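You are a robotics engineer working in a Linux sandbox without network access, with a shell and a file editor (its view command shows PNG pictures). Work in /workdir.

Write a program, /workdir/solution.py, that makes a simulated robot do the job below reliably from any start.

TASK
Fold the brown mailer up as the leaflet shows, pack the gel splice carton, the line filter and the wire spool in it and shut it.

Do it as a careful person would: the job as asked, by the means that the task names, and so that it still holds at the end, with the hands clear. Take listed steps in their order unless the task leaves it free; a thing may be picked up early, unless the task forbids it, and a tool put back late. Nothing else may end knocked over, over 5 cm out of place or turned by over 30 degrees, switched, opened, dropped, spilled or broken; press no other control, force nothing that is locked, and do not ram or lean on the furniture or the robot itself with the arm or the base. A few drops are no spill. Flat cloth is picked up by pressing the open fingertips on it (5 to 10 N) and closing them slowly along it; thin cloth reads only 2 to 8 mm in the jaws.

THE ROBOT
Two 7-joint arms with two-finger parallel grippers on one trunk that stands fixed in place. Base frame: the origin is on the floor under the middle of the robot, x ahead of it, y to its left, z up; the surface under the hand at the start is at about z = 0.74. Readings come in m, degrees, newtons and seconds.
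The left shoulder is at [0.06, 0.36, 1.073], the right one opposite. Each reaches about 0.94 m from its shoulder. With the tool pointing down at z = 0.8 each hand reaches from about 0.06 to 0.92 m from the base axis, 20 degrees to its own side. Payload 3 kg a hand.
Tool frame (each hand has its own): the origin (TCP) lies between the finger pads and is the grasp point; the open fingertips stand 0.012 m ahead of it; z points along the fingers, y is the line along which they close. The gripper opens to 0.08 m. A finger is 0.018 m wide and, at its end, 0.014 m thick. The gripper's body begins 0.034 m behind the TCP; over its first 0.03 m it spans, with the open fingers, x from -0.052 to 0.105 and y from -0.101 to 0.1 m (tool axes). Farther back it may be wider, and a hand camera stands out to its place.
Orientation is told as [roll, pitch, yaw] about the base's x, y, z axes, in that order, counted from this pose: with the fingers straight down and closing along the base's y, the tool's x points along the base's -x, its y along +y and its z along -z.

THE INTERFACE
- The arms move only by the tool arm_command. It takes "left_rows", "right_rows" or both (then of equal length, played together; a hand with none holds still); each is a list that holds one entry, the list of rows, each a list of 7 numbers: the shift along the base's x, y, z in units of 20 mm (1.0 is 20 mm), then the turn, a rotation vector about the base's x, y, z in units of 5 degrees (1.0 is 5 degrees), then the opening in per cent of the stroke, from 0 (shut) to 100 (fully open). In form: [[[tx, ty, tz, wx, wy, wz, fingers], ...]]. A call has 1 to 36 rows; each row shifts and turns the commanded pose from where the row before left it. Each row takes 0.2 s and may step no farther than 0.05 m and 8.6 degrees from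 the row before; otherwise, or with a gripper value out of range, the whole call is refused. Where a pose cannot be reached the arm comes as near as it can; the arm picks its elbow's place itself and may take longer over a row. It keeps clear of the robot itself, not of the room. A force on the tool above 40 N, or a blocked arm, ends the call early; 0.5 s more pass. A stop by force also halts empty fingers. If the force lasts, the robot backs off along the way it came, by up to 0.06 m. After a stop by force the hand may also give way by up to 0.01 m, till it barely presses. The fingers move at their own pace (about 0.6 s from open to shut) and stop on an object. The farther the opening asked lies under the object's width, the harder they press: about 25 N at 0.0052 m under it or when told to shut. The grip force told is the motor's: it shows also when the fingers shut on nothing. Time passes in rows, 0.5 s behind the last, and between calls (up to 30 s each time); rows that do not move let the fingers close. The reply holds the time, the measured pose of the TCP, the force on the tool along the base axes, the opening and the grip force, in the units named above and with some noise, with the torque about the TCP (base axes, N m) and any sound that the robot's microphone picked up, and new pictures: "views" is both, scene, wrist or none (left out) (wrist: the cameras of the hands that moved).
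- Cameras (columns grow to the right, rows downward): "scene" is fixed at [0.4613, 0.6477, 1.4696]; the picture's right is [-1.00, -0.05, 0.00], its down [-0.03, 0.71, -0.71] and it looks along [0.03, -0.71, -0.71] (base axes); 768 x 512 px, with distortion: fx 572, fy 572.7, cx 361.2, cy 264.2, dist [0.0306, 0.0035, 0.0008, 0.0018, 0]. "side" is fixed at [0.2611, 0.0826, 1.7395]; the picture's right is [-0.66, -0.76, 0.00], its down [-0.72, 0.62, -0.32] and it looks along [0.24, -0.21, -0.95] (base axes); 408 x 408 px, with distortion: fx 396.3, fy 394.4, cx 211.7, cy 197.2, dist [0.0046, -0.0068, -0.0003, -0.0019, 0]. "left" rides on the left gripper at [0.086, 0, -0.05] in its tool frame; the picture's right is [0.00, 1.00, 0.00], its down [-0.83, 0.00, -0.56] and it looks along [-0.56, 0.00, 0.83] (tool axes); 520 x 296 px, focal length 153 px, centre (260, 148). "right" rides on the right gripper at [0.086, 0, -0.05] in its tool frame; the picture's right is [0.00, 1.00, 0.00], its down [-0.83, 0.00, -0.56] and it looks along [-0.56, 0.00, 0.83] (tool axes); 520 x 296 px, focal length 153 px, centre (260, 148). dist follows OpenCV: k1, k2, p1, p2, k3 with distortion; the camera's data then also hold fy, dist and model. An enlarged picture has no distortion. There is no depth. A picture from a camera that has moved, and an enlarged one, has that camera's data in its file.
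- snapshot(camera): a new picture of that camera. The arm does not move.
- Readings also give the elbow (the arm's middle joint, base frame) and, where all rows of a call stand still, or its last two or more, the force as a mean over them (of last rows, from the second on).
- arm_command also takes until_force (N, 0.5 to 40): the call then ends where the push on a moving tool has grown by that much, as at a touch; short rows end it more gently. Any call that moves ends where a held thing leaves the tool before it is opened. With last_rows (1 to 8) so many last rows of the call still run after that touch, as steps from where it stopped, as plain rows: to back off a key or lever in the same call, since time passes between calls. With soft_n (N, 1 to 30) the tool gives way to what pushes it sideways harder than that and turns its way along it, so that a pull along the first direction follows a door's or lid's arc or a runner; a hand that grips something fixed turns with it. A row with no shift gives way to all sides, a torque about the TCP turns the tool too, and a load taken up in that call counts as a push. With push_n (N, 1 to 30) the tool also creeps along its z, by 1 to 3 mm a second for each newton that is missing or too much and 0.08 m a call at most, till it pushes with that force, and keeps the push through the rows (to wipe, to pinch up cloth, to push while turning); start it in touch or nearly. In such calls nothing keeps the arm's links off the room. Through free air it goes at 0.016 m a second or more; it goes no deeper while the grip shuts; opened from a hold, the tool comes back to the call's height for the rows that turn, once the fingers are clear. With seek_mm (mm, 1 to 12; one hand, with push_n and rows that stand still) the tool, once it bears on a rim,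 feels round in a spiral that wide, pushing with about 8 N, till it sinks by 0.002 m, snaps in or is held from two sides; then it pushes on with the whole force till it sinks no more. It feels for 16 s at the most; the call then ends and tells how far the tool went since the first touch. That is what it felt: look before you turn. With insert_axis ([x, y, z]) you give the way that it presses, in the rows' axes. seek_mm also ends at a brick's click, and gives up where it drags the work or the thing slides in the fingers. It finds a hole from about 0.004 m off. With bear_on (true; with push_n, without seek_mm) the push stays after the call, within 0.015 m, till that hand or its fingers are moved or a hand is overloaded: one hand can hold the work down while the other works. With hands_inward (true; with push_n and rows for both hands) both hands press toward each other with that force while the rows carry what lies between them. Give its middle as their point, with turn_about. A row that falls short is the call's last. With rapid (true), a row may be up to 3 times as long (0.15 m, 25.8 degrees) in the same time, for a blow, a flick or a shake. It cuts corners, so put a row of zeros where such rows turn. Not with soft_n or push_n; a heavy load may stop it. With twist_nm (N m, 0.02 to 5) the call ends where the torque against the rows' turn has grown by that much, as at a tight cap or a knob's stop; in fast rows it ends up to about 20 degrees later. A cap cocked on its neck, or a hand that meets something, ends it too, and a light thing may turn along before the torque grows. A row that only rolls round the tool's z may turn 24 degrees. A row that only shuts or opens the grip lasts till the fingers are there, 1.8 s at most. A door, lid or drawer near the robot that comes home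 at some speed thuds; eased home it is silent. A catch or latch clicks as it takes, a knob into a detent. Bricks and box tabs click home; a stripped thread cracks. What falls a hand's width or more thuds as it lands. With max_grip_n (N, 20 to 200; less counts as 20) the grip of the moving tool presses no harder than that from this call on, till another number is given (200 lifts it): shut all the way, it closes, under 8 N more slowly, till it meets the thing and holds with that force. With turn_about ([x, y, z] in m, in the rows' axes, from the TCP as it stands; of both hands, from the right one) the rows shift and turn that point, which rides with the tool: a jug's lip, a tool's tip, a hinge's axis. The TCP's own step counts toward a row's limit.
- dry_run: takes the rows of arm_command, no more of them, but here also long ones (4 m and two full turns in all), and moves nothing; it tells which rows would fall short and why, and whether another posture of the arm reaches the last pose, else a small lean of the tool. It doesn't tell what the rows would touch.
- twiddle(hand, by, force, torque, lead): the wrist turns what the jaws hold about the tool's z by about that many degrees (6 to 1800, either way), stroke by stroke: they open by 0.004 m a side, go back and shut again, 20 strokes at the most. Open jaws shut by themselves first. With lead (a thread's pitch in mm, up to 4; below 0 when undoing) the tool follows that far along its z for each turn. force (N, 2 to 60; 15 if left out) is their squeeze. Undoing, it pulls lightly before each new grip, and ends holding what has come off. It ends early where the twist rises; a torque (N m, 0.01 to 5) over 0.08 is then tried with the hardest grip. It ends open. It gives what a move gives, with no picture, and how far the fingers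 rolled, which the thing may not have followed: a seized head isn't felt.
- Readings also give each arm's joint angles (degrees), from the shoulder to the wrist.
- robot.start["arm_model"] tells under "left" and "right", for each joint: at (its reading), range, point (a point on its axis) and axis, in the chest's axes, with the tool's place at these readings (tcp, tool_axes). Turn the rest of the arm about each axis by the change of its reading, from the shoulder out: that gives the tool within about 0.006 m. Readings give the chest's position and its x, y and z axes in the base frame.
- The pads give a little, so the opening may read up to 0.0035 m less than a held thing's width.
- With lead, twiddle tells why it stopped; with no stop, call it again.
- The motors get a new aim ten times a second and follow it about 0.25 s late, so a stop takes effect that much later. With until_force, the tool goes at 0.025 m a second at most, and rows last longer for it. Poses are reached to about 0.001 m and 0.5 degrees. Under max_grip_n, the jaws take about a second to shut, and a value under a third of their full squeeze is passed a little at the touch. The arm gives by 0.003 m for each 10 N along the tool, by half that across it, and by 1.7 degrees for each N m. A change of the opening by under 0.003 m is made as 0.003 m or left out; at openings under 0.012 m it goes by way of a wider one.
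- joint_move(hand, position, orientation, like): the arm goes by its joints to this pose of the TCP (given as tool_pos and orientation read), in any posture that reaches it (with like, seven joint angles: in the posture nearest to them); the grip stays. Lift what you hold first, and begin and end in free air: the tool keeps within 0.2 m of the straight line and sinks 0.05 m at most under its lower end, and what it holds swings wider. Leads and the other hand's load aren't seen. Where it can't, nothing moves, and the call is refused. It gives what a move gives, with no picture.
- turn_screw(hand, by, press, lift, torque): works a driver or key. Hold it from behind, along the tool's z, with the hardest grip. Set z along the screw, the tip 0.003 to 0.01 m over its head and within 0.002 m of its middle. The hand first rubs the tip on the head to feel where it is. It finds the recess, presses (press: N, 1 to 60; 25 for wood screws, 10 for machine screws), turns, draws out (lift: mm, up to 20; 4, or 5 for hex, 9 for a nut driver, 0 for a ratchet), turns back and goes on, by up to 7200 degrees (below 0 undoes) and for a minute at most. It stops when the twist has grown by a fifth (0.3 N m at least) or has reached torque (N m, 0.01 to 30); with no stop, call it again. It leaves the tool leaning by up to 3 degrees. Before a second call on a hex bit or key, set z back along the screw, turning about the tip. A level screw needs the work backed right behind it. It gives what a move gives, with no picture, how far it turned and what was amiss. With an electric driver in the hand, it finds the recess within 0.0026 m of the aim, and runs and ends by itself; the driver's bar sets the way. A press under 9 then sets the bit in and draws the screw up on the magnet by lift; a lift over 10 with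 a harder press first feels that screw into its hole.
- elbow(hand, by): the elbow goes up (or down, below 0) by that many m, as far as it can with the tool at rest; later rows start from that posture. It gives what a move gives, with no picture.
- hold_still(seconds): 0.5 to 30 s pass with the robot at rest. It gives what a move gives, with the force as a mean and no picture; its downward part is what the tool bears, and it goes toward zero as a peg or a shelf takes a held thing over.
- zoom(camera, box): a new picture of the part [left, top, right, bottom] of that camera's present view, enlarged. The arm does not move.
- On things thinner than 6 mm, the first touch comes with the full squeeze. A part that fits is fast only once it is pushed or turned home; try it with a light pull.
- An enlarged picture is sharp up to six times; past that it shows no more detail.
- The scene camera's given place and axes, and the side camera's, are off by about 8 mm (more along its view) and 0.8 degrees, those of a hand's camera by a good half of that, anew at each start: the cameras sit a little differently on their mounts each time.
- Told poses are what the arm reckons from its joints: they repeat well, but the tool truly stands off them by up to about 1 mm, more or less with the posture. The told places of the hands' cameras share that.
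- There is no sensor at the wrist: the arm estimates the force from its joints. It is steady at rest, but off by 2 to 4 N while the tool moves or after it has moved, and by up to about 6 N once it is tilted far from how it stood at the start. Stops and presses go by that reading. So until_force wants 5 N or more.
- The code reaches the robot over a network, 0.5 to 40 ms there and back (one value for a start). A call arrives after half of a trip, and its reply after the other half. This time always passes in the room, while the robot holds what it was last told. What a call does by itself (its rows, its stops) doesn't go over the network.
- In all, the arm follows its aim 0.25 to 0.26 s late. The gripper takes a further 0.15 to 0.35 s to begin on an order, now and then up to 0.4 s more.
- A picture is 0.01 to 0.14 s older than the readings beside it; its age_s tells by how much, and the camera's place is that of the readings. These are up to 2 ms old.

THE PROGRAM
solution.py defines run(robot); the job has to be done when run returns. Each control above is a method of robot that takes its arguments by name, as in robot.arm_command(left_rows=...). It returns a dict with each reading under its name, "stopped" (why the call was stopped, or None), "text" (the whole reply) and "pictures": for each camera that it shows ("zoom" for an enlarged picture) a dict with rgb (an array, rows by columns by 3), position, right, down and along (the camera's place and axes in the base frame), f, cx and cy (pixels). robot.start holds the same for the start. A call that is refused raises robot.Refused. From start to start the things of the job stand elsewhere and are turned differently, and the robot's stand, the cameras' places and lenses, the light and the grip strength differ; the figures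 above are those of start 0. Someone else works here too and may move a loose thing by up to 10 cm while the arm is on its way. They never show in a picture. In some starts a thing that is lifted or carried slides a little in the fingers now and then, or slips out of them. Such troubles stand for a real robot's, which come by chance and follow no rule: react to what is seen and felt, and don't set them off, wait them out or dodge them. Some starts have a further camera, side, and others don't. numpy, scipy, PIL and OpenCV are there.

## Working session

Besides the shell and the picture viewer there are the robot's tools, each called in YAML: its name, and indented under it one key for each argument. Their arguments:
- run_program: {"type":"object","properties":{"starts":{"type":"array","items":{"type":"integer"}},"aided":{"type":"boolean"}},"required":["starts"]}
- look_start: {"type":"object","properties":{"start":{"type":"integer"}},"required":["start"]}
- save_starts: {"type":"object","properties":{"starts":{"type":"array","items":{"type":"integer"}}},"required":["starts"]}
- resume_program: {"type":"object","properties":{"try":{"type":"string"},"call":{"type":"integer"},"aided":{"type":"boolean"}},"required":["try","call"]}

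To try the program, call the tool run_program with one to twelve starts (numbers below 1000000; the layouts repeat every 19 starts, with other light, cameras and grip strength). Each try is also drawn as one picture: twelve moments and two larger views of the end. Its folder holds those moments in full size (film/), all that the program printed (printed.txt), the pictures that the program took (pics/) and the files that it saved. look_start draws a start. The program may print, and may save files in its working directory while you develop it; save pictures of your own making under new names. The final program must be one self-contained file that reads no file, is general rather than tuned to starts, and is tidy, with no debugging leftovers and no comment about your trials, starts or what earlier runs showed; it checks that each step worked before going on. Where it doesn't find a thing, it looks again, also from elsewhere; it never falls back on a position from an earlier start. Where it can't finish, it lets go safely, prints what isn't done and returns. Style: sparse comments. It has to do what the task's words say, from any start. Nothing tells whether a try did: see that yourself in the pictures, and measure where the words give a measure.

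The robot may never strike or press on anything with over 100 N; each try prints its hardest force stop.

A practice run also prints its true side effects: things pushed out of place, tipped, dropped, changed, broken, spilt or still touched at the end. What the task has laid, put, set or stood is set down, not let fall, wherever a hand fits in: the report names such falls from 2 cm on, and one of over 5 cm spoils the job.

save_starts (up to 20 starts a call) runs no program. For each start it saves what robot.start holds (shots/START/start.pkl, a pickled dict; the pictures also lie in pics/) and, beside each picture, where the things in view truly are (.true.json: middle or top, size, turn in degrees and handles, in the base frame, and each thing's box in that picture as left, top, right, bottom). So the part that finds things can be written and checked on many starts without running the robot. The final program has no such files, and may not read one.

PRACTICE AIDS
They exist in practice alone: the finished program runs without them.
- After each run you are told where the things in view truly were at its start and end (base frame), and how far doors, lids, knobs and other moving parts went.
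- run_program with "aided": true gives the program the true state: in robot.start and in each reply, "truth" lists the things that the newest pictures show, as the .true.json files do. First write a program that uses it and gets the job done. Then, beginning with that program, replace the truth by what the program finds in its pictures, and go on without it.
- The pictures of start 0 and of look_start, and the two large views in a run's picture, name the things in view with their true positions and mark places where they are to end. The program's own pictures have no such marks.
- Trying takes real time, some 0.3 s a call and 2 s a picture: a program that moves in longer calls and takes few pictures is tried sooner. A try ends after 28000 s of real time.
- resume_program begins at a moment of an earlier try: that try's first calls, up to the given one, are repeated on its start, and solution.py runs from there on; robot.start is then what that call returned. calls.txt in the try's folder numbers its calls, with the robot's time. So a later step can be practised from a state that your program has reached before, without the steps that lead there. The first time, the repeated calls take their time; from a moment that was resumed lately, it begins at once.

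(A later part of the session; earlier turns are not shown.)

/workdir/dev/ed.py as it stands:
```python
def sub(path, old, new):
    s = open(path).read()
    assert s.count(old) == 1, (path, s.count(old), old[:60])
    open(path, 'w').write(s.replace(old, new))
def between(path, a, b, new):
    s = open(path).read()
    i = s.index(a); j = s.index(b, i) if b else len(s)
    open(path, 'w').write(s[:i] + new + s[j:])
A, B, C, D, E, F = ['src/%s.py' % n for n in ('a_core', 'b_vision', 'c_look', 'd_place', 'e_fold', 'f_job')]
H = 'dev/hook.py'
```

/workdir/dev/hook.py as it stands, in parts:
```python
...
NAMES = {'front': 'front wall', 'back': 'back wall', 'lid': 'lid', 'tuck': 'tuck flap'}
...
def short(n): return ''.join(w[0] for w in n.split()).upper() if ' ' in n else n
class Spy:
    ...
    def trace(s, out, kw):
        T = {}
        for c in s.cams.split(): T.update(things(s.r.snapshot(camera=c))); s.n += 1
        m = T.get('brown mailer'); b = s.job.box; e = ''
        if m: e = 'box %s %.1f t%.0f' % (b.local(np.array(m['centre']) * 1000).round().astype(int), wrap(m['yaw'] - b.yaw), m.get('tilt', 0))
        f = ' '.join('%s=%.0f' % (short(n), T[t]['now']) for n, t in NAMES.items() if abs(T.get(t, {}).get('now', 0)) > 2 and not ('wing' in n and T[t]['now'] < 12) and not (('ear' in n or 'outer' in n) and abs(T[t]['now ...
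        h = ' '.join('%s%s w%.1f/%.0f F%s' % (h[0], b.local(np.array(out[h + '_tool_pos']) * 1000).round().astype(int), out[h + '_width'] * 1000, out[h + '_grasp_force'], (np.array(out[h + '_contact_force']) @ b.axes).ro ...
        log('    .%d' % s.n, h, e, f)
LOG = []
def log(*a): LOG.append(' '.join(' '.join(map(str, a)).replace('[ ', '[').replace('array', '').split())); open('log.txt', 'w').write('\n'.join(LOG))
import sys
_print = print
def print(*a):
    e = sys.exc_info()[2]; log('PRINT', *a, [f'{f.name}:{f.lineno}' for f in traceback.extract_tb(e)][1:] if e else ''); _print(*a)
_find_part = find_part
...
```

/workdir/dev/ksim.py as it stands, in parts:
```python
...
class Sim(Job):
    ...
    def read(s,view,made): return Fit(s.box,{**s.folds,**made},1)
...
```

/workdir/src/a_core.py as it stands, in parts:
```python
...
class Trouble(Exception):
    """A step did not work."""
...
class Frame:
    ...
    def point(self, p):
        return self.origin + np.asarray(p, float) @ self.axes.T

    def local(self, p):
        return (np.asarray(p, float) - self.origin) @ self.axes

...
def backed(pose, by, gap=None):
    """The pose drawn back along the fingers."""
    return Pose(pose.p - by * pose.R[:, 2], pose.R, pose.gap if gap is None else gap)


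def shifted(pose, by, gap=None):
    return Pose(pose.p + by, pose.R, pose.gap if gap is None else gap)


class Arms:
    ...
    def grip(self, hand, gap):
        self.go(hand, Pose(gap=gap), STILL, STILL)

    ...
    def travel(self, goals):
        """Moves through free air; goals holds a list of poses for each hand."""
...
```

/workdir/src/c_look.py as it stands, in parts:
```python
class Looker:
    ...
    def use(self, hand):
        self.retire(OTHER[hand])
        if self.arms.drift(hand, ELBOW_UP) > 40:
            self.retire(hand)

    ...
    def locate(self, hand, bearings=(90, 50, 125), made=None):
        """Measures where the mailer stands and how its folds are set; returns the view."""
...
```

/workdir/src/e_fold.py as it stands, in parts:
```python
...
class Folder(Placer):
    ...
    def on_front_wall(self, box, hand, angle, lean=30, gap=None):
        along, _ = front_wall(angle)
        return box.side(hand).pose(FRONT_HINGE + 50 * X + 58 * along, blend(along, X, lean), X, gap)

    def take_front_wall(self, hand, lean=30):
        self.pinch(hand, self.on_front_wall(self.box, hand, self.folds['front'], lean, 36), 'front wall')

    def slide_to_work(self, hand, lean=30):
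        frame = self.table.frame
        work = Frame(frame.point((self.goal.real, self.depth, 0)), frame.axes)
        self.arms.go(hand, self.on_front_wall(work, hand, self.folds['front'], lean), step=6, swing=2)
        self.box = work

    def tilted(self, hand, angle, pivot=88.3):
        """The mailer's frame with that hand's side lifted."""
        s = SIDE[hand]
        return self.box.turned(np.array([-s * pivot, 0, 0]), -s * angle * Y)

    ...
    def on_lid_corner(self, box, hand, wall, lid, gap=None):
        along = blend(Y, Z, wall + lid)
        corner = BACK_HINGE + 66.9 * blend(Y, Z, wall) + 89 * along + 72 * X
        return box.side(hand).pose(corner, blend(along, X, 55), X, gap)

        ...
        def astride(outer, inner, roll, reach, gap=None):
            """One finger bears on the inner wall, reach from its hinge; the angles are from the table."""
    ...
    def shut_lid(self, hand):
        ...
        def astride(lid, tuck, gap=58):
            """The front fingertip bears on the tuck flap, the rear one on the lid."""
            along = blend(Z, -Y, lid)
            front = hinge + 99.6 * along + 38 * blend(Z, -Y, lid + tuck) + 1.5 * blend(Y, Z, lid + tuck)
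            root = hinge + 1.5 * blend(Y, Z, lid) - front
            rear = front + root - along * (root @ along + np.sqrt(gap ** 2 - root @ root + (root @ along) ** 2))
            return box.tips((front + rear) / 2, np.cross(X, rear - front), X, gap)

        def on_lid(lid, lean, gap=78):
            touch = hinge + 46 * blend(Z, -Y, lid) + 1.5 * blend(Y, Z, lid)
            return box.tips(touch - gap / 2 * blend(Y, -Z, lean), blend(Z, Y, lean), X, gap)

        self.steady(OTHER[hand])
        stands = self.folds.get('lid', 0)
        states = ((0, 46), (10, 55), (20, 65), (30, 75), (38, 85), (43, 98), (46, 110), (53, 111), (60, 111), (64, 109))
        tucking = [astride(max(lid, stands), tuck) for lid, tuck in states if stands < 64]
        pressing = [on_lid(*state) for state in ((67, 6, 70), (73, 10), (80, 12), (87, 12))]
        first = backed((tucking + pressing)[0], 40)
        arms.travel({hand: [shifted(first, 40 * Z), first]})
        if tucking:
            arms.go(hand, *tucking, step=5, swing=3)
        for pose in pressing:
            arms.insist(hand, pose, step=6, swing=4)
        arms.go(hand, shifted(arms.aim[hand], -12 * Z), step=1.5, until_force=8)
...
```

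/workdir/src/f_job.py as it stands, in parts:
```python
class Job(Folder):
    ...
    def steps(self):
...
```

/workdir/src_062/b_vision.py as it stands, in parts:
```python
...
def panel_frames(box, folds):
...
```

View /workdir/runs/068_start9/film.png

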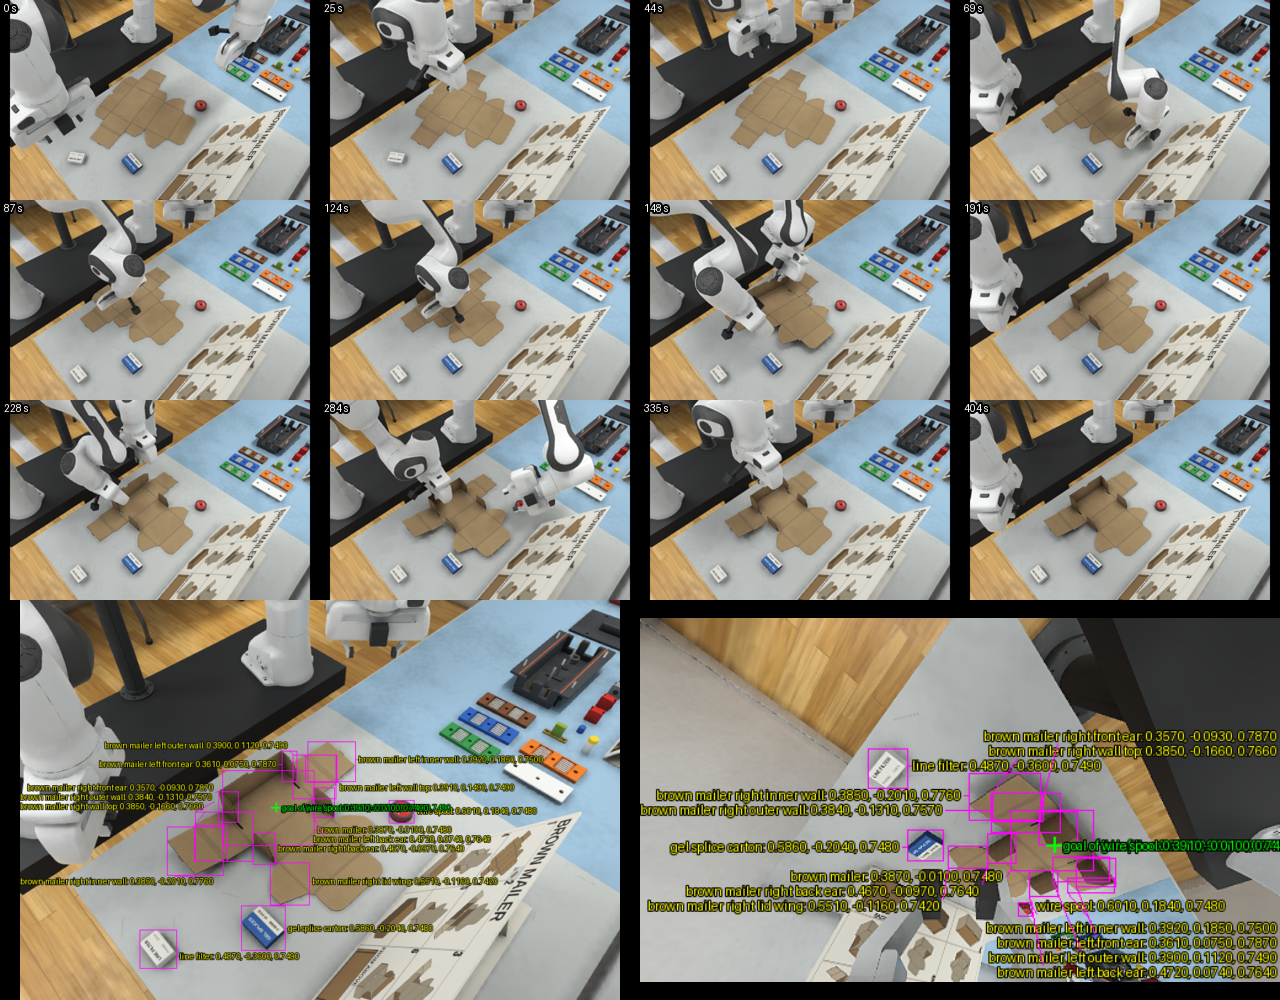

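```bash
cd /workdir; sed -n '50,$p' runs/068_start5/log.txt | grep -v joint_move | cut -c1-220; echo; echo ======; grep -v joint_move runs/068_start6/log.txt | cut -c1-220 | sed -n '8,$p'
```

```text
296 seen [-21.7 96.4] -0.5 a0.97 m888 err [0.6 -1.1] -0.6 front=90 back=89/89 lid=-1/-1 RW=9/10 g[19 1 11]1 l[-28 4 12]1
## 297 pack the line filter -> 8 t542
300 spot wire spool [791.5 243.9] 0.97 [0.5 0.9]
311 spot wire spool [753.1 249.2] 1.01 [-1.9 2.2]
park wire spool [-245.1 456.4] [-250.2 418. ]
313 spot wire spool [754.9 247.2] 1.0 [-0.1 0.2]
329 seen [-21.2 97.1] -0.1 a1.00 m775 err [1.1 -0.4] -0.2 front=90/89 back=88 lid=-1/-1 RW=10/10 g[19 0 11]0 l[-28 3 12]0 w[22 -6 28]-68
## 330 pack the wire spool -> 9 t590
332 seen [-21.8 97. ] -0.1 a0.99 m756 err [0.4 -0.4] -0.3 front=90 back=88/89 lid=-0/-1 RW=10/10 g[20 1 11]0 l[-27 3 12]0 w[23 -5 28]-68
353 seen [-22. 96.4] -0.6 a0.97 m533 err [0.3 -1. ] -0.8 front=90 back=90/90 lid=-1/-1 RW=95/94 g[20 1 11]1 l[-26 4 12]1 w[24 -5 28]-67
## 354 fold in the right wing -> 10 t637
356 seen [-21.4 96.4] -0.7 a0.99 m495 err [0.8 -1. ] -0.8 front=90 back=90/90 lid=-2/-1 RW=93/94 g[19 1 11]1 l[-27 4 12]1 w[23 -5 28]-67
379 seen [-21.6 99.3] 0.3 a0.99 m249 err [0.7 -1.2] 0.1 front=90/90 back=91 lid=1/1 RW=92/94 LW=95/98 tuck=46/48 g[19 1 11]-0 l[-28 4 12]-0 w[22 -5 28]-68
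## 380 fold in the left wing -> 11 t692
   ! 384 row 7 (right hand): the force on the tool changed by as much as
   ! 398 row 4 (left hand): the force on the tool changed by as much as 
413 seen [-25.9 96.2] 1.9 a0.98 m0 err [0.3 -1.2] -0.3 front=92 back=91/91 lid=53/53 RW=92/94 LW=95/98 tuck=50/52 g[20 1 11]0 l[-28 3 12]0 w[23 -4 28]-68
PRINT shut the lid: the lid fold does not hold ['shut:1410', 'expect:747']
   ! 418 row 9 (right hand): the force on the tool changed by as much as
   ! 428 row 4 (left hand): the force on the tool changed by as much as 
444 seen [-28.2 101.6] 0.2 a1.00 m0 err [1. -0.8] 0.0 front=92/91 back=91 lid=53/53 RW=91/94 LW=95/98 tuck=51/50 g[19 1 11]-0 l[-28 4 12]-0 w[22 -4 28]-68
PRINT shut the lid: the lid fold does not hold ['shut:1410', 'expect:747']
   ! 448 row 10 (right hand): the force on the tool changed by as much a
   ! 460 row 4 (left hand): the force on the tool changed by as much as 
473 seen [-31.4 106.2] -1.1 a0.99 m0 err [0.9 -1.1] -0.2 front=92/91 back=91 lid=53/53 RW=91/94 LW=95/98 tuck=51/49 g[20 1 11]0 l[-27 4 12]0 w[22 -4 28]-68
PRINT shut the lid: the lid fold does not hold ['shut:1410', 'expect:747']
   ! 477 row 10 (right hand): the force on the tool changed by as much a
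   ! 487 row 4 (left hand): the force on the tool changed by as much as 
504 seen [-32.4 113.7] -2.2 a1.00 m0 err [0.9 -0.7] -0.4 front=92/91 back=91 lid=53/53 RW=91/94 LW=95/98 tuck=51/49 g[19 1 11]-1 l[-28 4 12]-1 w[22 -5 28]-68
PRINT shut the lid: the lid fold does not hold ['shut:1410', 'expect:747']
TROUBLE 505 Trouble('failed: shut the lid') []

======
park gel splice carton [244.6 93. ] [370.2 241. ]
30 seen [-56.7 266.2] -161.3 a0.98 m22 err [-0.7 -0.4] -0.3
33 spot line filter [648.8 -233. ] 0.76 [-0.2 -2. ]
44 spot line filter [706. -300.6] 0.84 [-2. -1.6]
park line filter [232.6 362.7] [300.2 420. ]
47 seen [-57.1 265.9] -161.3 a0.98 m25 err [-0.2 -0.2] -0.3
push left (-268+266j) (-22+189j) -119
56 seen [-18.8 186.6] -119.5 a1.00 m9 err [0.4 -0.5] -0.6
push right (142+325j) (-93+162j) -80
   ! 62 row 4 (right hand): the force on the tool passed its limit at 4
PRINT raise the front wall: a hand ran into something ['front:1351', 'place_blank:1007', 'push:1521', 'push:1021', 'go:180', 'move:175']
68 seen [-18.7 185.8] -119.0 a0.99 m31 err [-0.4 0.4] -0.1
push right (141+326j) (-93+160j) -79
77 seen [-90.9 155.7] -79.2 a1.00 m27 err [1.2 1.1] -0.3
push left (-219+68j) (2+152j) -56
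88 seen [-6.6 172.8] -60.6 a0.96 m103 err [-0.3 -0.3] 0.4
push left (-42+382j) (-34+95j) -15
100 seen [-15.3 90.3] -15.4 a0.99 m48 err [-0.4 0.5] -0.5
push right (142+298j) (-26+97j) 0
110 seen [-30.5 92.2] -1.7 a0.96 m97 err [1.6 -0.4] 0.2
push left (-279+125j) (-3+97j) -3
121 seen [-2.3 96.5] -2.5 a0.97 m180 err [-0.2 -0.2] -0.6
push right (54-42j) (1+102j) -1
131 seen [-0.1 102.8] -1.0 a0.98 m156 err [1. 0.1] -0.1
   ! 138 row 4 (right hand): the force on the tool changed by as much as
154 seen [-2.8 107.8] -2.3 a0.96 m1347 err [0.3 0.1] -0.3 front=79/79
## 155 raise the front wall -> 1 t302
161 seen [ 6.8 148.8] -0.2 a0.98 m314 err [1. -0.9] -0.3 front=80/79
182 seen [ 8.6 148.4] -0.4 a0.98 m435 err [0.7 -0.3] 0.5 front=80/79 RBE=91/90 RFE=92/93
## 183 fold in the right ears -> 2 t360
189 seen [ 3.5 148.8] -0.2 a0.98 m2631 err [-0.3 0.1] -0.2 front=80/80
210 seen [ 2.5 148.7] -0.2 a0.96 m2735 err [-0.4 1. ] -0.3 front=80/79 LBE=91/91 LFE=92/94
## 211 fold in the left ears -> 3 t419
218 seen [ 4.6 149.7] -0.1 a0.96 m2619 err [-0.3 -0. ] -0.2 front=80/80
232 seen [ 4.6 144.5] 0.4 a0.96 m24 err [-0.3 -0.2] 0.3 front=80/79 back=89/89 lid=-11/-12 RO=18 RW=12/12
## 233 raise the back wall -> 4 t462
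   ! 249 row 3 (right hand): the held thing left the tool; the commanded
   ! 251 row 4 (right hand): the held thing left the tool; the commanded
PRINT lock the right side: the right tab does not click ['side:1385', 'roll_side:1229', 'seat:1252']
295 seen [ 4.3 127.7] -2.4 a0.16 m12303 err [-3.1 35.9] -2.4 front=77 back=83/44 lid=-9/32 RO=18 RW=4/7
297 seen [5.5 92.1] 0.1 a0.43 m11789 err [-0.4 0.4] 0.1 front=79 back=89/44 lid=-11/32 RO=18 RW=12/7
299 seen [-123.5 152.8] -1.4 a0.62 m5704 err [-130.9 57.8] -1.5 front=73 back=82/44 lid=-0/32 RO=20 RW=12/7
PRINT lock the right side: the mailer does not look as it should ['recover:1442', 'locate:741']
302 seen [3.7 90.9] 0.1 a0.32 m15665 err [-2.2 -0.8] 0.0 front=77 back=91/44 lid=-10/32 RO=18 RW=13/7
304 seen [6.1 91.8] 0.2 a0.54 m8932 err [0.2 0.1] 0.2 front=79 back=74/44 lid=-15/32 RO=18 RW=6/7
306 seen [-118.5 152.9] -1.4 a0.61 m5544 err [-125.8 59.2] -1.4 front=72 back=82/44 lid=0/32 RO=22 RW=12/7
PRINT lock the right side: the mailer does not look as it should ['recover:1442', 'locate:741']
309 seen [ 4. 126.1] -2.4 a0.16 m11740 err [-3.4 35.3] -2.5 front=77 back=82/44 lid=-8/32 RO=18 RW=4/7
311 seen [4.5 91.2] -0.0 a0.50 m16254 err [-1.4 0.5] -0.1 front=79 back=102/44 lid=-4/32 RO=18 RW=17/7
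313 seen [-126.9 154.5] -2.0 a0.51 m5855 err [-135. 59.] -2.1 front=70 back=85/44 lid=-9/32 RO=19 RW=12/7
PRINT lock the right side: the mailer does not look as it should ['recover:1442', 'locate:741']
TROUBLE 319 Trouble('failed: lock the right side') []
```

```bash
cd /workdir; for s in 14 17; do echo == $s; grep -v joint_move runs/068_start$s/log.txt | cut -c1-170 | grep -v "spot\|seen.*a[01].9" ; done
```

```text
== 14
table (-332, 412) 237.0 (5+101j) 150.0
## 14 find the mailer and the parts -> 0 t25
   ! 20 row 2 (right hand): the held thing left the tool; the commanded
park line filter [259.4 128.2] [258.2 127.2]
park line filter [257.9 126.2] [367.8 240. ]
push left (-138+291j) (11+92j) -2
push right (183+167j) (3+97j) 1
push left (-155+170j) (14+95j) 0
push right (169+174j) (5+95j) 1
push left (-153+172j) (12+96j) 0
push right (166+175j) (4+95j) 1
push left (-153+173j) (12+96j) 0
push right (166+175j) (3+96j) 1
push left (-154+173j) (12+96j) 0
push right (167+175j) (4+96j) 1
push left (-152+174j) (12+97j) 0
push right (167+175j) (4+96j) 1
push left (-151+174j) (12+97j) 0
push right (168+176j) (5+98j) 1
push left (-152+175j) (10+97j) 0
push right (165+177j) (4+97j) 1
   ! 207 row 6 (right hand): the force on the tool changed by as much as
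## 224 raise the front wall -> 1 t366
## 252 fold in the right ears -> 2 t424
## 280 fold in the left ears -> 3 t483
## 302 raise the back wall -> 4 t524
   ! 319 row 3 (right hand): the held thing left the tool; the commanded
   ! 324 heard: click
342 seen [ 3.8 149.5] 3.2 a0.86 m293 err [-2.3 0.6] 0.2 front=89 back=86 lid=-0/-1 RW=13/7
## 343 lock the right side -> 5 t592
   ! 370 row 3 (left hand): the held thing left the tool; the commanded 
   ! 371 heard: click
## 391 lock the left side -> 6 t671
## 409 pack the gel splice carton -> 7 t701
## 428 pack the line filter -> 8 t731
447 seen [ 8.5 152.4] 3.1 a1.00 m641 err [1.5 1.3] 0.2 front=90 back=88/89 lid=1/-1 RW=8/7 g[22 -2 11]-0 l[-29 0 12]1 w[18 -5 28]-39
## 448 pack the wire spool -> 9 t762
## 470 fold in the right wing -> 10 t809
495 seen [ 7.4 161.1] 3.2 a1.00 m142 err [1.3 1. ] 0.3 front=90 back=91/90 lid=1/2 RW=91/90 LW=95/93 tuck=45/47 g[22 -3 11]-0 l[-29 0 12]1 w[17 -6 28]-39
## 496 fold in the left wing -> 11 t864
   ! 500 row 10 (right hand): the force on the tool changed by as much a
   ! 512 row 4 (left hand): the force on the tool changed by as much as 
## 528 shut the lid -> 12 t925
DONE
== 17
table (-380, 364) 286.0 (-25+101j) 150.0
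## 14 find the mailer and the parts -> 0 t23
park gel splice carton [287.6 131.1] [323. 260.2]
park line filter [206.4 59.6] [223. 361.]
push right (150+281j) (-5+91j) 2
push left (-71-47j) (-20+101j) 0
   ! 72 row 7 (left hand): the force on the tool changed by as much as 
## 88 raise the front wall -> 1 t161
## 118 fold in the right ears -> 2 t220
## 147 fold in the left ears -> 3 t279
## 169 raise the back wall -> 4 t319
   ! 186 row 5 (right hand): the held thing left the tool; the commanded
   ! 191 heard: click
## 210 lock the right side -> 5 t386
   ! 239 row 4 (left hand): the held thing left the tool; the commanded 
   ! 242 heard: click
## 260 lock the left side -> 6 t469
## 278 pack the gel splice carton -> 7 t498
## 297 pack the line filter -> 8 t528
   ! 305 row 4 (left hand): the held thing left the tool; the commanded 
PRINT pack the wire spool: the wire spool is not in the mailer ['pack:1397']
   ! 326 row 9 (left hand): the held thing left the tool; the commanded 
PRINT pack the wire spool: the wire spool is not in the mailer ['pack:1397']
## 361 pack the wire spool -> 9 t619
382 seen [-13.6 140.8] 0.7 a1.00 m590 err [-0.9 -1.1] -0.2 front=90 back=90/90 lid=-1/-1 RW=95/93 g[24 4 11]1 l[-26 3 12]0 w[24 -4 28]-83
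## 383 fold in the right wing -> 10 t664
409 seen [-12.4 147.4] 1.2 a1.00 m302 err [-0.7 0.4] 0.4 front=90/90 back=91 lid=1/2 RW=91/93 LW=94/96 tuck=45/46 g[23 2 11]1 l[-27 0 12]-0 w[23 -6 28]-83
## 410 fold in the left wing -> 11 t720
   ! 415 row 8 (right hand): the force on the tool changed by as much as
   ! 428 row 5 (left hand): the force on the tool changed by as much as 
442 seen [-16. 143.1] 3.4 a1.00 m0 err [-0.3 0.1] 0.5 front=90/89 back=92/91 lid=85/92 RW=91 LW=94/96 tuck=90/88 g[23 1 11]2 l[-27 0 12]-0 w[22 -5 28]-83
## 443 shut the lid -> 12 t782
DONE
```

```bash
cd /workdir; sed -n 1021p runs/068_start6/solution.py; grep "^(5[6-9]\|^(6[0-4]\|^(7[0-3]" runs/068_start6/joints.txt | cut -c1-250; sed -n 57,64p runs/068_start6/calls.txt; for s in 1 3 5 6 7 8 9 10 13 14 17 18; do echo "$s: $(grep -B4 '## .* raise the front' runs/068_start$s/log.txt | grep -v 'joint_move\|##' | cut -c1-75 | sed 's/the force on the tool changed by as much as//; s/a[01].*err.*\] [-0-9.]*//' | tr '\n' '|') $(grep 'seen' runs/068_start$s/log.txt | grep -m1 -o 'front=[0-9/]*')"; done
```

```text
            arms.go(hand, *[shifted(pose, Z * (not clear)) for pose in way], step=5, until_force=14)
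(57, ['push', 'use', 'retire', 'over', 'travel', 'move'], [14.2, -31.0, -2.8, 163.5, -1.5, 47.3, -32.6], [19.0, -18.0, -5.9, 152.8, -2.4, 44.9, -30.2])
(58, ['front', 'place_blank', 'push', 'push', 'travel', 'move'], [14.1, -30.9, -2.5, 163.5, -1.7, 47.4, -32.1], [24.5, 34.7, -2.9, 116.4, 3.3, 29.1, 18.9])
(59, ['front', 'place_blank', 'push', 'push', 'go', 'move'], [14.1, -30.9, -2.5, 163.5, -1.7, 47.4, -32.1], [24.3, 37.2, -2.7, 115.7, 3.5, 27.4, 18.7])
(60, ['front', 'place_blank', 'push', 'push', 'go', 'move'], [14.1, -30.9, -2.5, 163.5, -1.7, 47.4, -32.1], [24.2, 38.0, -2.6, 115.4, 3.5, 26.8, 18.7])
(61, ['front', 'place_blank', 'push', 'push', 'go', 'move'], [14.1, -30.9, -2.5, 163.5, -1.7, 47.4, -32.1], [24.2, 38.7, -2.5, 115.1, 3.6, 26.4, 18.7])
(62, ['front', 'place_blank', 'push', 'push', 'go', 'move'], [14.1, -30.9, -2.5, 163.5, -1.7, 47.4, -32.1], [24.3, 39.1, -2.5, 114.4, 3.6, 26.6, 18.9])
(63, ['attempt', 'recover', 'release', 'grip', 'go', 'move'], [14.1, -30.9, -2.5, 163.5, -1.7, 47.4, -32.1], [24.4, 39.1, -2.5, 114.4, 3.6, 26.6, 18.9])
(64, ['run', 'attempt', 'recover', 'release', 'go', 'move'], [14.1, -30.9, -2.5, 163.5, -1.7, 47.4, -32.1], [24.7, 31.2, -3.1, 116.8, 2.9, 32.2, 19.3])
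(70, ['front', 'place_blank', 'push', 'push', 'go', 'move'], [14.1, -30.9, -2.5, 163.5, -1.7, 47.4, -32.1], [31.0, 37.7, -8.8, 115.2, 11.4, 27.9, 14.1])
(71, ['front', 'place_blank', 'push', 'push', 'go', 'move'], [14.1, -30.9, -2.5, 163.5, -1.7, 47.4, -32.1], [30.8, 38.6, -8.6, 114.9, 11.5, 27.3, 14.0])
(72, ['front', 'place_blank', 'push', 'push', 'go', 'move'], [14.1, -30.9, -2.5, 163.5, -1.7, 47.4, -32.1], [30.7, 39.3, -8.4, 114.6, 11.6, 26.9, 13.9])
(73, ['front', 'place_blank', 'push', 'push', 'go', 'move'], [14.1, -30.9, -2.5, 163.5, -1.7, 47.4, -32.1], [35.6, 48.8, -8.1, 95.3, 10.1, 36.7, 22.3])
57 95.4 s arm_command
58 97.4 s arm_command
59 98.4 s arm_command
60 99.5 s arm_command
61 101.0 s arm_command
62 102.2 s arm_command
63 103.7 s arm_command
64 104.8 s arm_command
1:    ! 55 row 5 (right hand): |71 seen [ 2.2 105.8] -0.8  front=85/84| front=85/84
3:    ! 100 row 5 (left hand):  |115 seen [-27.6 105.4] 0.6  front=86/85| front=86/85
5:    ! 55 row 7 (left hand):  |70 seen [-3.2 104.7] 1.2  front=84/84| front=84/84
6:    ! 138 row 4 (right hand): |154 seen [-2.8 107.8] -2.3  front=79/79| front=79/79
7:    ! 100 row 6 (left hand):  |115 seen [-19.1 103.8] 0.7  front=84/84| front=84/84
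8:    ! 46 row 6 (left hand):  |61 seen [-20.7 110.1] -2.1  front=84/84| front=84/84
9:    ! 53 row 5 (right hand): |69 seen [-0.7 104.3] -2.7  front=85/84| front=85/84
10:    ! 80 row 5 (left hand):  |95 seen [-33.2 102.8] 0.3  front=85/84| front=85/84
13:    ! 43 row 5 (right hand): |59 seen [10.1 103.3] 0.2  front=86/85| front=86/85
14:    ! 207 row 6 (right hand): |223 seen [ 4.3 100.1] -0.6  front=85/84| front=85/84
17:    ! 72 row 7 (left hand):  |87 seen [-16.6 106.1] 0.8  front=85/84| front=85/84
18:    ! 54 row 5 (left hand):  |69 seen [-24. 106.] 1.1  front=85/86| front=85/86
```

View /workdir/runs/068_start5/film.png

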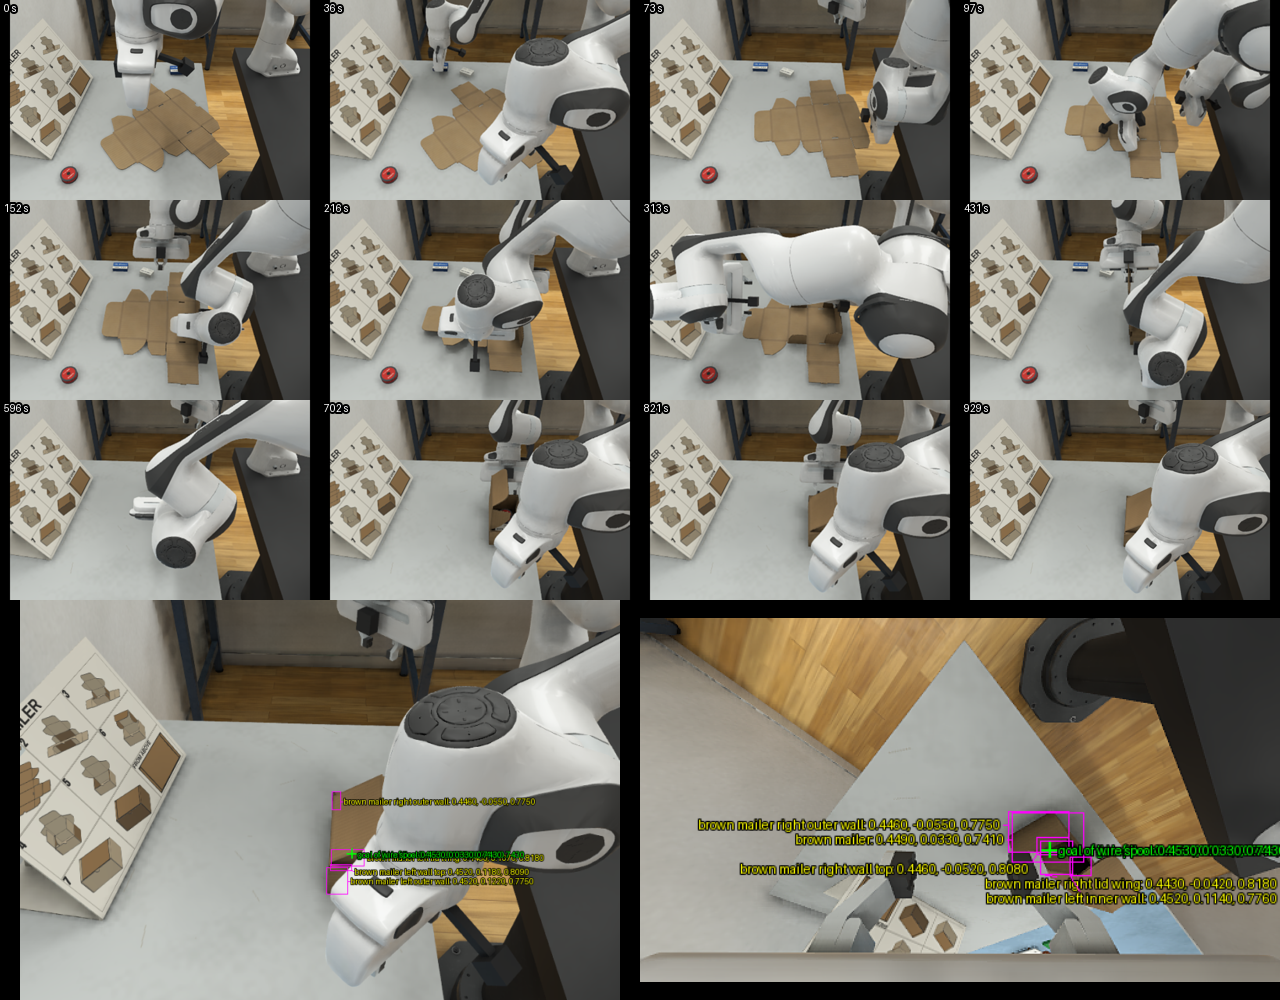

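```bash
cd /workdir; python3 - <<'E'
exec(open('dev/ed.py').read())
sub(H,"        log('    .%d' % s.n, h, e, f)","        g = ' '.join('%s@%s' % (short(n), b.local(np.array(T[NAMES[n]]['centre']) * 1000).round().astype(int)) for n in SHOW if NAMES[n] in T)\n        log('    .%d' % s.n, h, e, f, g)")
sub(H,"LOG = []","LOG = []; SHOW = ['lid']")
E
cat > dev/exp.py <<'E'

def exp(j, arms):
    SHOW[:] = ['tuck', 'front']
    go = arms.go
    def slow(hand, *path, **k):
        if len(path) > 6 and hand == 'left':
            for p in path: r = go(hand, p, **k)
            return r
        return go(hand, *path, **k)
    arms.go = slow
    j.attempt = lambda name, step, *a: step(*a) or True
E
TRACE="{'shut_lid':'left right'}" EXP=1 dev/mk 11 11 68 380 start5
```

```text
(no output)
```

resume_program:
  try: "runs/068_start5"
  call: 380
  aided: true

```text
start 5: the program ran to its end; ended at 759 s after 104 calls; force stops 0; side effects: none; picture: runs/069_start5/film.png
truly, at the start (base frame, m): brown mailer middle [0.467, -0.009, 0.741], turned -51.0 degrees; gel splice carton middle [0.449, -0.29, 0.748], turned -176.0 degrees; brown mailer inside top [0.47, -0.007, 0.743], turned -51.0 degrees; line filter middle [0.585, -0.267, 0.749], turned -26.0 degrees; wire spool middle [0.791, 0.243, 0.748], turned 53.0 degrees; brown mailer right front ear middle [0.469, -0.146, 0.741], turned to -0.0 degrees (shut 90.0, open 0.0); brown mailer right inner wall middle [0.589, -0.161, 0.741], turned to -0.0 degrees (shut 90.0, open 0.0); brown mailer right wall top middle [0.566, -0.133, 0.741], turned to -0.0 degrees (shut 90.0, open 0.0); brown mailer right outer wall middle [0.543, -0.104, 0.741], turned to -0.0 degrees (shut 90.0, open 0.0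); brown mailer left lid wing middle [0.533, 0.175, 0.741], turned to 0.0 degrees (shut 90.0, open 0.0); brown mailer front wall middle [0.401, -0.063, 0.741], turned to 0.0 degrees (shut 90.0, open 0.0); brown mailer tuck flap middle [0.659, 0.147, 0.741], turned to -0.0 degrees (shut 90.0, open 0.0); brown mailer lid middle [0.598, 0.097, 0.741], turned to -0.0 degrees (shut 90.0, open 0.0); brown mailer left back ear middle [0.464, 0.127, 0.741], turned to 0.0 degrees (shut 90.0, open 0.0); brown mailer right back ear middle [0.599, -0.041, 0.741], turned to 0.0 degrees (shut 90.0, open 0.0); brown mailer back wall middle [0.533, 0.044, 0.741], turned to -0.0 degrees (shut 90.0, open 0.0)
truly, at the end (base frame, m): brown mailer middle [0.43, 0.026, 0.741], turned -87.0 degrees; gel splice carton middle [0.431, 0.007, 0.751], turned -177.0 degrees; brown mailer inside top [0.434, 0.027, 0.743], turned -87.0 degrees; line filter middle [0.432, 0.054, 0.752], turned 3.0 degrees; brown mailer left wall top middle [0.426, 0.111, 0.808], turned to 93.3 degrees (shut 90.0, open 0.0); brown mailer lid middle [0.431, 0.026, 0.806], turned to 91.5 degrees (shut 90.0, open 0.0); brown mailer left lid wing middle [0.428, 0.1, 0.782], turned to 97.7 degrees (shut 90.0, open 0.0); brown mailer left outer wall middle [0.426, 0.115, 0.775], turned to 89.6 degrees (shut 90.0, open 0.0); brown mailer left inner wall middle [0.426, 0.108, 0.775], turned to 86.1 degrees (shut 90.0, open 0.0); brown mailer left back ear middle [0.454, 0.113, 0.773], turned to 89.5 degrees (shut 90.0, open 0.0); brown mailer left front ear middle [0.397, 0.11, 0.774], turned to 89.5 degrees (shut 90.0, open 0.0); brown mailer back wall middle [0.481, 0.029, 0.775], turned to 90.9 degrees (shut 90.0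, open 0.0); brown mailer right wall top middle [0.435, -0.059, 0.808], turned to 91.3 degrees (shut 90.0, open 0.0); brown mailer tuck flap middle [0.382, 0.024, 0.774], turned to 88.1 degrees (shut 90.0, open 0.0); brown mailer front wall middle [0.379, 0.024, 0.775], turned to 89.4 degrees (shut 90.0, open 0.0); brown mailer right outer wall middle [0.435, -0.062, 0.775], turned to 89.6 degrees (shut 90.0, open 0.0)
truly, parts that move: brown mailer right front ear turns from 90 (shut) to 0 (open) degrees: -0 at the start, -12.3 to 162.7 on the way, 89.8 at the end; brown mailer right inner wall turns from 90 (shut) to 0 (open) degrees: -0 at the start, -0 to 99.7 on the way, 88.1 at the end; brown mailer right wall top turns from 90 (shut) to 0 (open) degrees: -0 at the start, -0 to 97.8 on the way, 91.3 at the end; brown mailer right outer wall turns from 90 (shut) to 0 (open) degrees: -0 at the start, -0 to 90.4 on the way, 89.6 at the end; brown mailer left lid wing turns from 90 (shut) to 0 (open) degrees: 0 at the start, -0.6 to 163.8 on the way, 97.7 at the end; brown mailer front wall turns from 90 (shut) to 0 (open) degrees: 0 at the start, -0.1 to 140.9 on the way, 89.4 at the end; brown mailer tuck flap turns from 90 (shut) to 0 (open) degrees: -0 at the start, -0.7 to 111.1 on the way, 88.1 at the end; brown mailer lid turns from 90 (shut) to 0 (open) degrees: -0 at the start, -13.6 to 91.5 on the way, 91.5 at the end
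DONE
```

```bash
cd /workdir; dev/lg | sed 's/RW=[0-9]* //; s/LW=[0-9]* //; s/R[TI]=[0-9]* //g; s/L[TI]=[0-9]* //g; s/back=9[01] //; s/ w52.7\/0//; s/w50.[0-9]\/0 //' | cut -c1-200
```

```text
runs/069_start5
.384 l[-309 -21 240] w44.1/0 F[0 0 1] r[126 -9 134] F[1 -1 0] box [-1 1 1] -0.1 t0 front=90 tuck=48 tuck@[-1 27 188] front@[-1 -51 35]
.387 l[-309 -20 240] w44.1/0 F[0 0 1] r[97 -10 84] F[0 2 4] box [-1 1 1] -0.1 t0 front=90 tuck=48 tuck@[-1 27 188] front@[-1 -51 35]
   ! 388 row 8 (right hand): the force on the tool changed by as much as
.390 l[-309 -20 240] w44.1/0 F[0 0 1] r[97 -10 78] F[-2 1 3] box [-1 1 1] -0.1 t0 front=90 tuck=48 tuck@[-1 28 188] front@[-1 -51 35]
.393 l[-309 -20 240] w44.1/0 F[0 0 1] r[97 -10 78] F[0 0 7] box [-1 1 1] -0.1 t0 front=90 tuck=48 tuck@[-1 28 188] front@[-1 -51 35]
.396 l[-309 -21 240] w44.1/0 F[0 0 1] r[97 -10 78] F[0 -1 13] box [-1 1 1] -0.1 t0 front=90 tuck=48 tuck@[-1 28 188] front@[-1 -51 35]
.399 l[-309 -21 240] w44.1/0 F[0 0 0] r[97 -10 78] F[1 -1 16] box [-1 1 1] -0.1 t0 front=90 tuck=48 tuck@[-1 28 188] front@[-1 -51 35]
.402 l[-309 -21 240] w44.1/0 F[0 0 1] r[97 -10 77] F[1 -2 15] box [-1 1 1] -0.1 t0 front=90 tuck=48 tuck@[-1 28 188] front@[-1 -51 35]
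.405 l[-309 -21 240] w44.1/0 F[0 0 1] r[97 -10 77] F[1 -2 19] box [-1 1 1] -0.1 t0 front=90 tuck=48 tuck@[-1 28 188] front@[-1 -51 35]
.408 l[ 2 81 195] w58.2/0 F[0 0 1] r[97 -9 77] F[1 0 13] box [-1 1 1] -0.1 t0 front=90 tuck=48 tuck@[-1 28 188] front@[-1 -51 35]
.411 l[ 2 47 177] w58.2/0 F[-1 2 1] r[97 -9 77] F[2 0 14] box [-1 1 1] -0.1 t0 front=90 lid=2 tuck=48 tuck@[-1 25 187] front@[-1 -51 35]
.414 l[ 2 27 172] w58.4/0 F[0 2 1] r[97 -9 77] F[2 0 12] box [-1 1 1] -0.1 t0 front=90 lid=10 tuck=52 tuck@[-1 6 180] front@[-1 -51 35]
.417 l[ 2 8 163] w58.4/1 F[0 2 2] r[97 -9 77] F[2 0 13] box [-1 1 1] -0.1 t0 front=90 lid=20 tuck=61 tuck@[-1 -14 166] front@[-1 -51 35]
.420 l[ 2 -7 149] w58.4/1 F[-1 2 3] r[97 -9 76] F[2 1 12] box [-1 1 1] -0.1 t0 front=90 lid=30 tuck=72 tuck@[-1 -29 148] front@[-1 -51 35]
.423 l[ 2 -14 136] w56.5/2 F[-1 1 3] r[97 -9 76] F[2 1 12] box [-1 1 1] -0.1 t0 front=90 lid=38 tuck=82 tuck@[-1 -37 131] front@[-1 -51 35]
.426 l[ 2 -15 124] w59.4/1 F[-1 -1 3] r[97 -9 76] w50.0/1 F[2 1 12] box [-1 1 1] -0.1 t0 front=90 lid=43 tuck=91 tuck@[-1 -40 118] front@[-1 -51 35]
.429 l[ 2 -10 115] w59.4/2 F[-1 -3 4] r[97 -9 76] F[2 1 12] box [-1 1 1] -0.1 t0 front=90 lid=46 tuck=104 tuck@[-1 -36 110] front@[-1 -51 35]
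.432 l[ 2 -15 107] w59.4/1 F[0 -1 2] r[97 -9 76] F[2 1 11] box [-1 1 1] -0.1 t0 front=90 lid=53 tuck=105 tuck@[-1 -40 99] front@[-1 -51 35]
.435 l[ 2 -17 100] w56.3/4 F[1 3 5] r[97 -9 76] F[2 2 12] box [-2 1 1] 0.9 t0 front=90 lid=56 tuck=111 tuck@[-1 -39 93] front@[-1 -51 35]
.438 l[ 2 -21 95] w59.4/1 F[0 4 3] r[97 -9 76] F[2 2 12] box [-2 1 1] 0.9 t0 front=90 lid=60 tuck=108 tuck@[-1 -42 86] front@[-1 -51 35]
.441 l[ 1 -26 104] w71.0/2 F[-2 4 1] r[98 -9 76] F[2 2 10] box [-4 -3 2] 2.9 t0 front=89 lid=63 tuck=107 tuck@[-1 -47 83] front@[-1 -55 35]
.444 l[ 1 -31 103] w77.7/0 F[-1 3 4] r[97 -9 75] F[3 0 11] box [-5 -4 1] 3.9 t0 front=89 lid=70 tuck=104 tuck@[-2 -50 71] front@[-1 -56 35]
.447 l[ 1 -32 99] w77.7/0 F[-2 2 5] r[97 -9 75] w50.0/1 F[3 0 11] box [-5 -4 1] 2.9 t0 front=89 lid=76 tuck=100 tuck@[-2 -52 60] front@[-1 -56 35]
.450 l[ 2 -33 93] w77.5/0 F[-2 0 7] r[97 -9 75] F[3 0 10] box [-5 -4 1] 2.9 t0 front=89 lid=86 tuck=93 tuck@[-2 -53 43] front@[-1 -56 35]
   ! 451 row 6 (left hand): the force on the tool changed by as much as 
.453 l[ 2 -33 90] w77.5/0 F[0 0 5] r[98 -9 76] w50.0/1 F[2 -2 4] box [-5 -4 1] 2.9 t0 front=89 lid=92 tuck=88 tuck@[-2 -53 34] front@[-2 -56 35]
.456 l[ 2 -33 90] w77.3/0 F[-2 -2 7] r[98 -9 76] F[2 -1 3] box [-5 -4 1] 2.9 t0 front=89 lid=92 tuck=88 tuck@[-2 -53 34] front@[-2 -56 35]
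.459 l[ 2 -33 90] w77.3/0 F[-1 -1 8] r[98 -9 76] F[2 -1 3] box [-5 -4 1] 2.9 t0 front=89 lid=92 tuck=88 tuck@[-2 -52 34] front@[-2 -56 35]
.462 l[ 2 -33 90] w77.1/0 F[-1 -2 10] r[98 -9 76] w49.8/0 F[2 -1 3] box [-5 -4 1] 2.9 t0 front=89 lid=92 tuck=88 tuck@[-2 -52 34] front@[-2 -56 35]
.466 l[ 1 -18 165] w77.7/0 F[1 0 -1] r[98 -9 76] F[2 -1 2] box [-5 -4 1] 2.9 t0 front=89 lid=92 tuck=88 tuck@[-2 -52 34] front@[-2 -55 35]
.469 l[ 1 -16 174] w77.7/0 F[1 0 0] r[98 -9 76] F[2 0 2] box [-5 -4 1] 2.9 t0 front=89 lid=92 tuck=88 tuck@[-2 -52 34] front@[-2 -55 35]
.473 l[-311 -19 240] w77.7/0 F[2 0 1] r[98 -9 76] F[0 1 2] box [-5 -4 1] 2.9 t0 front=89 lid=92 tuck=88 tuck@[-3 -52 34] front@[-3 -55 35]
.476 l[-310 -19 240] w77.7/0 F[1 1 0] r[124 -9 105] F[-2 0 1] box [-5 -4 1] 2.9 t0 front=89 lid=92 tuck=88 tuck@[-3 -52 34] front@[-3 -55 35]
.480 l[-310 -19 240] w77.7/0 F[0 0 0] r[310 -22 240] F[-2 -1 0] box [-5 -4 1] 2.9 t0 RI=88
joint_move 481 right [-7.0, -27.1, 19.7, 159.4, 11.9, 46.8, -42.2] [6.9, -25.7, 4.8, 159.4, 2.9, 46.1, -35.5]
483 seen [-26.1 94.8] 3.0 a1.00 m0 err [0.2 -0.6] -0.2 front=90/89 back=91/91 lid=85/92 LW=95/98 tuck=90/88 g[19 1 11]0 l[-28 4 12]0 w[23 -4 28]-68
## 484 shut the lid -> 12 t759
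DONE
```

```bash
cd /workdir; python3 - <<'E'
exec(open('dev/ed.py').read())
sub(E,"(38, 85), (43, 98), (46, 110), (53, 111), (60, 111), (64, 109))","(38, 87), (42, 102), (45, 116), (53, 120), (60, 118), (64, 111))")
sub(E,"astride(max(lid, stands), tuck)","astride(max(lid, stands - 6), tuck)")
E
cat > dev/exp.py <<'E'

def exp(j, arms):
    SHOW[:] = ['lid', 'left wing', 'tuck']
    j.use('right'); j.take_front_wall('right', lean=-15); j.slide_to_work('right', lean=-15); j.locate('left')
    def front(tilt): return j.on_front_wall(j.tilted('left', tilt), 'right', 86, lean=-15)
    def lid(tilt, wall, gap=None): return j.on_lid_corner(j.tilted('left', tilt), 'left', wall, -max(4 * wall / 89, wall - 76), gap)
    def model(t):
        f = panel_frames(j.tilted('left', t), {}); log('model', t, 'base', j.box.local(f['base'].point((0, 0, 1.5))), 'lid', j.box.local(f['lid'].point((0, 168.2, 1.5))), 'wing', j.box.local(f['left wing'].point((-105.7, 166, 1.5))))
    arms.travel({'left': [shifted(backed(lid(40, 0, 80), 50), 60 * Z)]})
    j.robot.cams = 'left'
    last = 0
    for t in (0.1, 20, 30, 35, 40):
        arms.go('right', *[front(a) for a in steps(last, t, 4)], step=8, swing=4); model(t); last = t
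    g = lid(40, 0, 80)
    for b in (50, 25, 10, 0): arms.go('left', backed(g, b), step=15)
    for gap in (50, 25, 10, 0): arms.grip('left', gap)
    raise Trouble('end')
E
EXP=1 dev/mk 3 3 68 153 start10
```

```text
(no output)
```

resume_program:
  try: "runs/068_start10"
  call: 153
  aided: true

```text
start 10: the program ran to its end; ended at 320 s after 34 calls; force stops 0; side effects: mailer front is still touched; mailer lid is still touched; mailer flap is still touched; mailer left dust is still touched; picture: runs/070_start10/film.png
truly, at the start (base frame, m): brown mailer middle [0.421, 0.092, 0.741], turned -62.0 degrees; gel splice carton middle [0.367, -0.145, 0.748], turned 25.0 degrees; brown mailer inside top [0.424, 0.094, 0.743], turned -62.0 degrees; line filter middle [0.559, -0.144, 0.749], turned 36.0 degrees; wire spool middle [0.703, 0.313, 0.748], turned 7.0 degrees; brown mailer left lid wing middle [0.521, 0.261, 0.741], turned to 0.0 degrees (shut 90.0, open 0.0); brown mailer right inner wall middle [0.513, -0.079, 0.741], turned to -0.0 degrees (shut 90.0, open 0.0); brown mailer left back ear middle [0.444, 0.227, 0.741], turned to 0.0 degrees (shut 90.0, open 0.0); brown mailer tuck flap middle [0.64, 0.209, 0.741], turned to -0.0 degrees (shut 90.0, open 0.0); brown mailer lid middle [0.569, 0.172, 0.741], turned to -0.0 degrees (shut 90.0, open 0.0); brown mailer right wall top middle [0.496, -0.048, 0.741], turned to -0.0 degrees (shut 90.0, open 0.0); brown mailer back wall middle [0.496, 0.132, 0.741], turned to -0.0 degrees (shut 90.0, open 0.0); brown mailer left wall top middle [0.346, 0.232, 0.741], turned to -0.0 degrees (shut 90.0, open 0.0); brown mailer left inner wall middle [0.329, 0.264, 0.741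], turned to -0.0 degrees (shut 90.0, open 0.0); brown mailer right outer wall middle [0.478, -0.015, 0.741], turned to -0.0 degrees (shut 90.0, open 0.0); brown mailer left outer wall middle [0.363, 0.2, 0.741], turned to -0.0 degrees (shut 90.0, open 0.0)
truly, at the end (base frame, m): brown mailer middle [0.436, -0.001, 0.797], turned -90.0 degrees; gel splice carton middle [0.596, -0.267, 0.748], turned 0.0 degrees; brown mailer inside top [0.44, -0.002, 0.798], turned -90.0 degrees; line filter middle [0.695, -0.187, 0.749], turned -1.0 degrees; wire spool middle [0.703, 0.313, 0.748], turned 7.0 degrees; brown mailer right front ear middle [0.404, -0.087, 0.77], turned to 93.2 degrees (shut 90.0, open 0.0); brown mailer left lid wing middle [0.604, 0.076, 0.862], turned to 0.9 degrees (shut 90.0, open 0.0); brown mailer front wall middle [0.382, -0.021, 0.823], turned to 86.6 degrees (shut 90.0, open 0.0); brown mailer tuck flap middle [0.684, -0.003, 0.798], turned to -0.0 degrees (shut 90.0, open 0.0); brown mailer lid middle [0.604, -0.002, 0.798], turned to -0.0 degrees (shut 90.0, open 0.0); brown mailer right outer wall middle [0.435, -0.103, 0.742], turned to 39.0 degrees (shut 90.0, open 0.0); brown mailer right wall top middle [0.435, -0.14, 0.742], turned to 0.4 degrees (shut 90.0, open 0.0); brown mailer left back ear middle [0.52, 0.049, 0.868], turned to 91.7 degrees (shut 90.0, open 0.0); brown mailer right inner wall middle [0.434, -0.176, 0.742], turned to 0.3 degrees (shut 90.0, open 0.0); brown mailer left front ear middle [0.405, 0.043, 0.875], turned to 93.5 degrees (shut 90.0, open 0.0); brown mailer back wall middle [0.521, -0.002, 0.798], turned to -0.4 degrees (shut 90.0, open 0.0)
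truly, parts that move: brown mailer left lid wing turns from 90 (shut) to 0 (open) degrees: 0 at the start, 0 to 1.3 on the way, 0.9 at the end; brown mailer right inner wall turns from 90 (shut) to 0 (open) degrees: -0 at the start, -0 to 0.4 on the way, 0.3 at the end; brown mailer left back ear turns from 90 (shut) to 0 (open) degrees: 0 at the start, 0 to 156.4 on the way, 91.7 at the end; brown mailer tuck flap turns from 90 (shut) to 0 (open) degrees: -0 at the start, -0 to -0 on the way, -0 at the end; brown mailer lid turns from 90 (shut) to 0 (open) degrees: -0 at the start, -2.3 to -0 on the way, -0 at the end; brown mailer right wall top turns from 90 (shut) to 0 (open) degrees: -0 at the start, -0 to 0.6 on the way, 0.4 at the end; brown mailer back wall turns from 90 (shut) to 0 (open) degrees: -0 at the start, -0.7 to 1.8 on the way, -0.4 at the end; brown mailer left wall top turns from 90 (shut) to 0 (open) degrees: -0 at the start, -0 to 5.3 on the way, 1.1 at the end
TROUBLE 187 Trouble('end') ['exp:1583']
```

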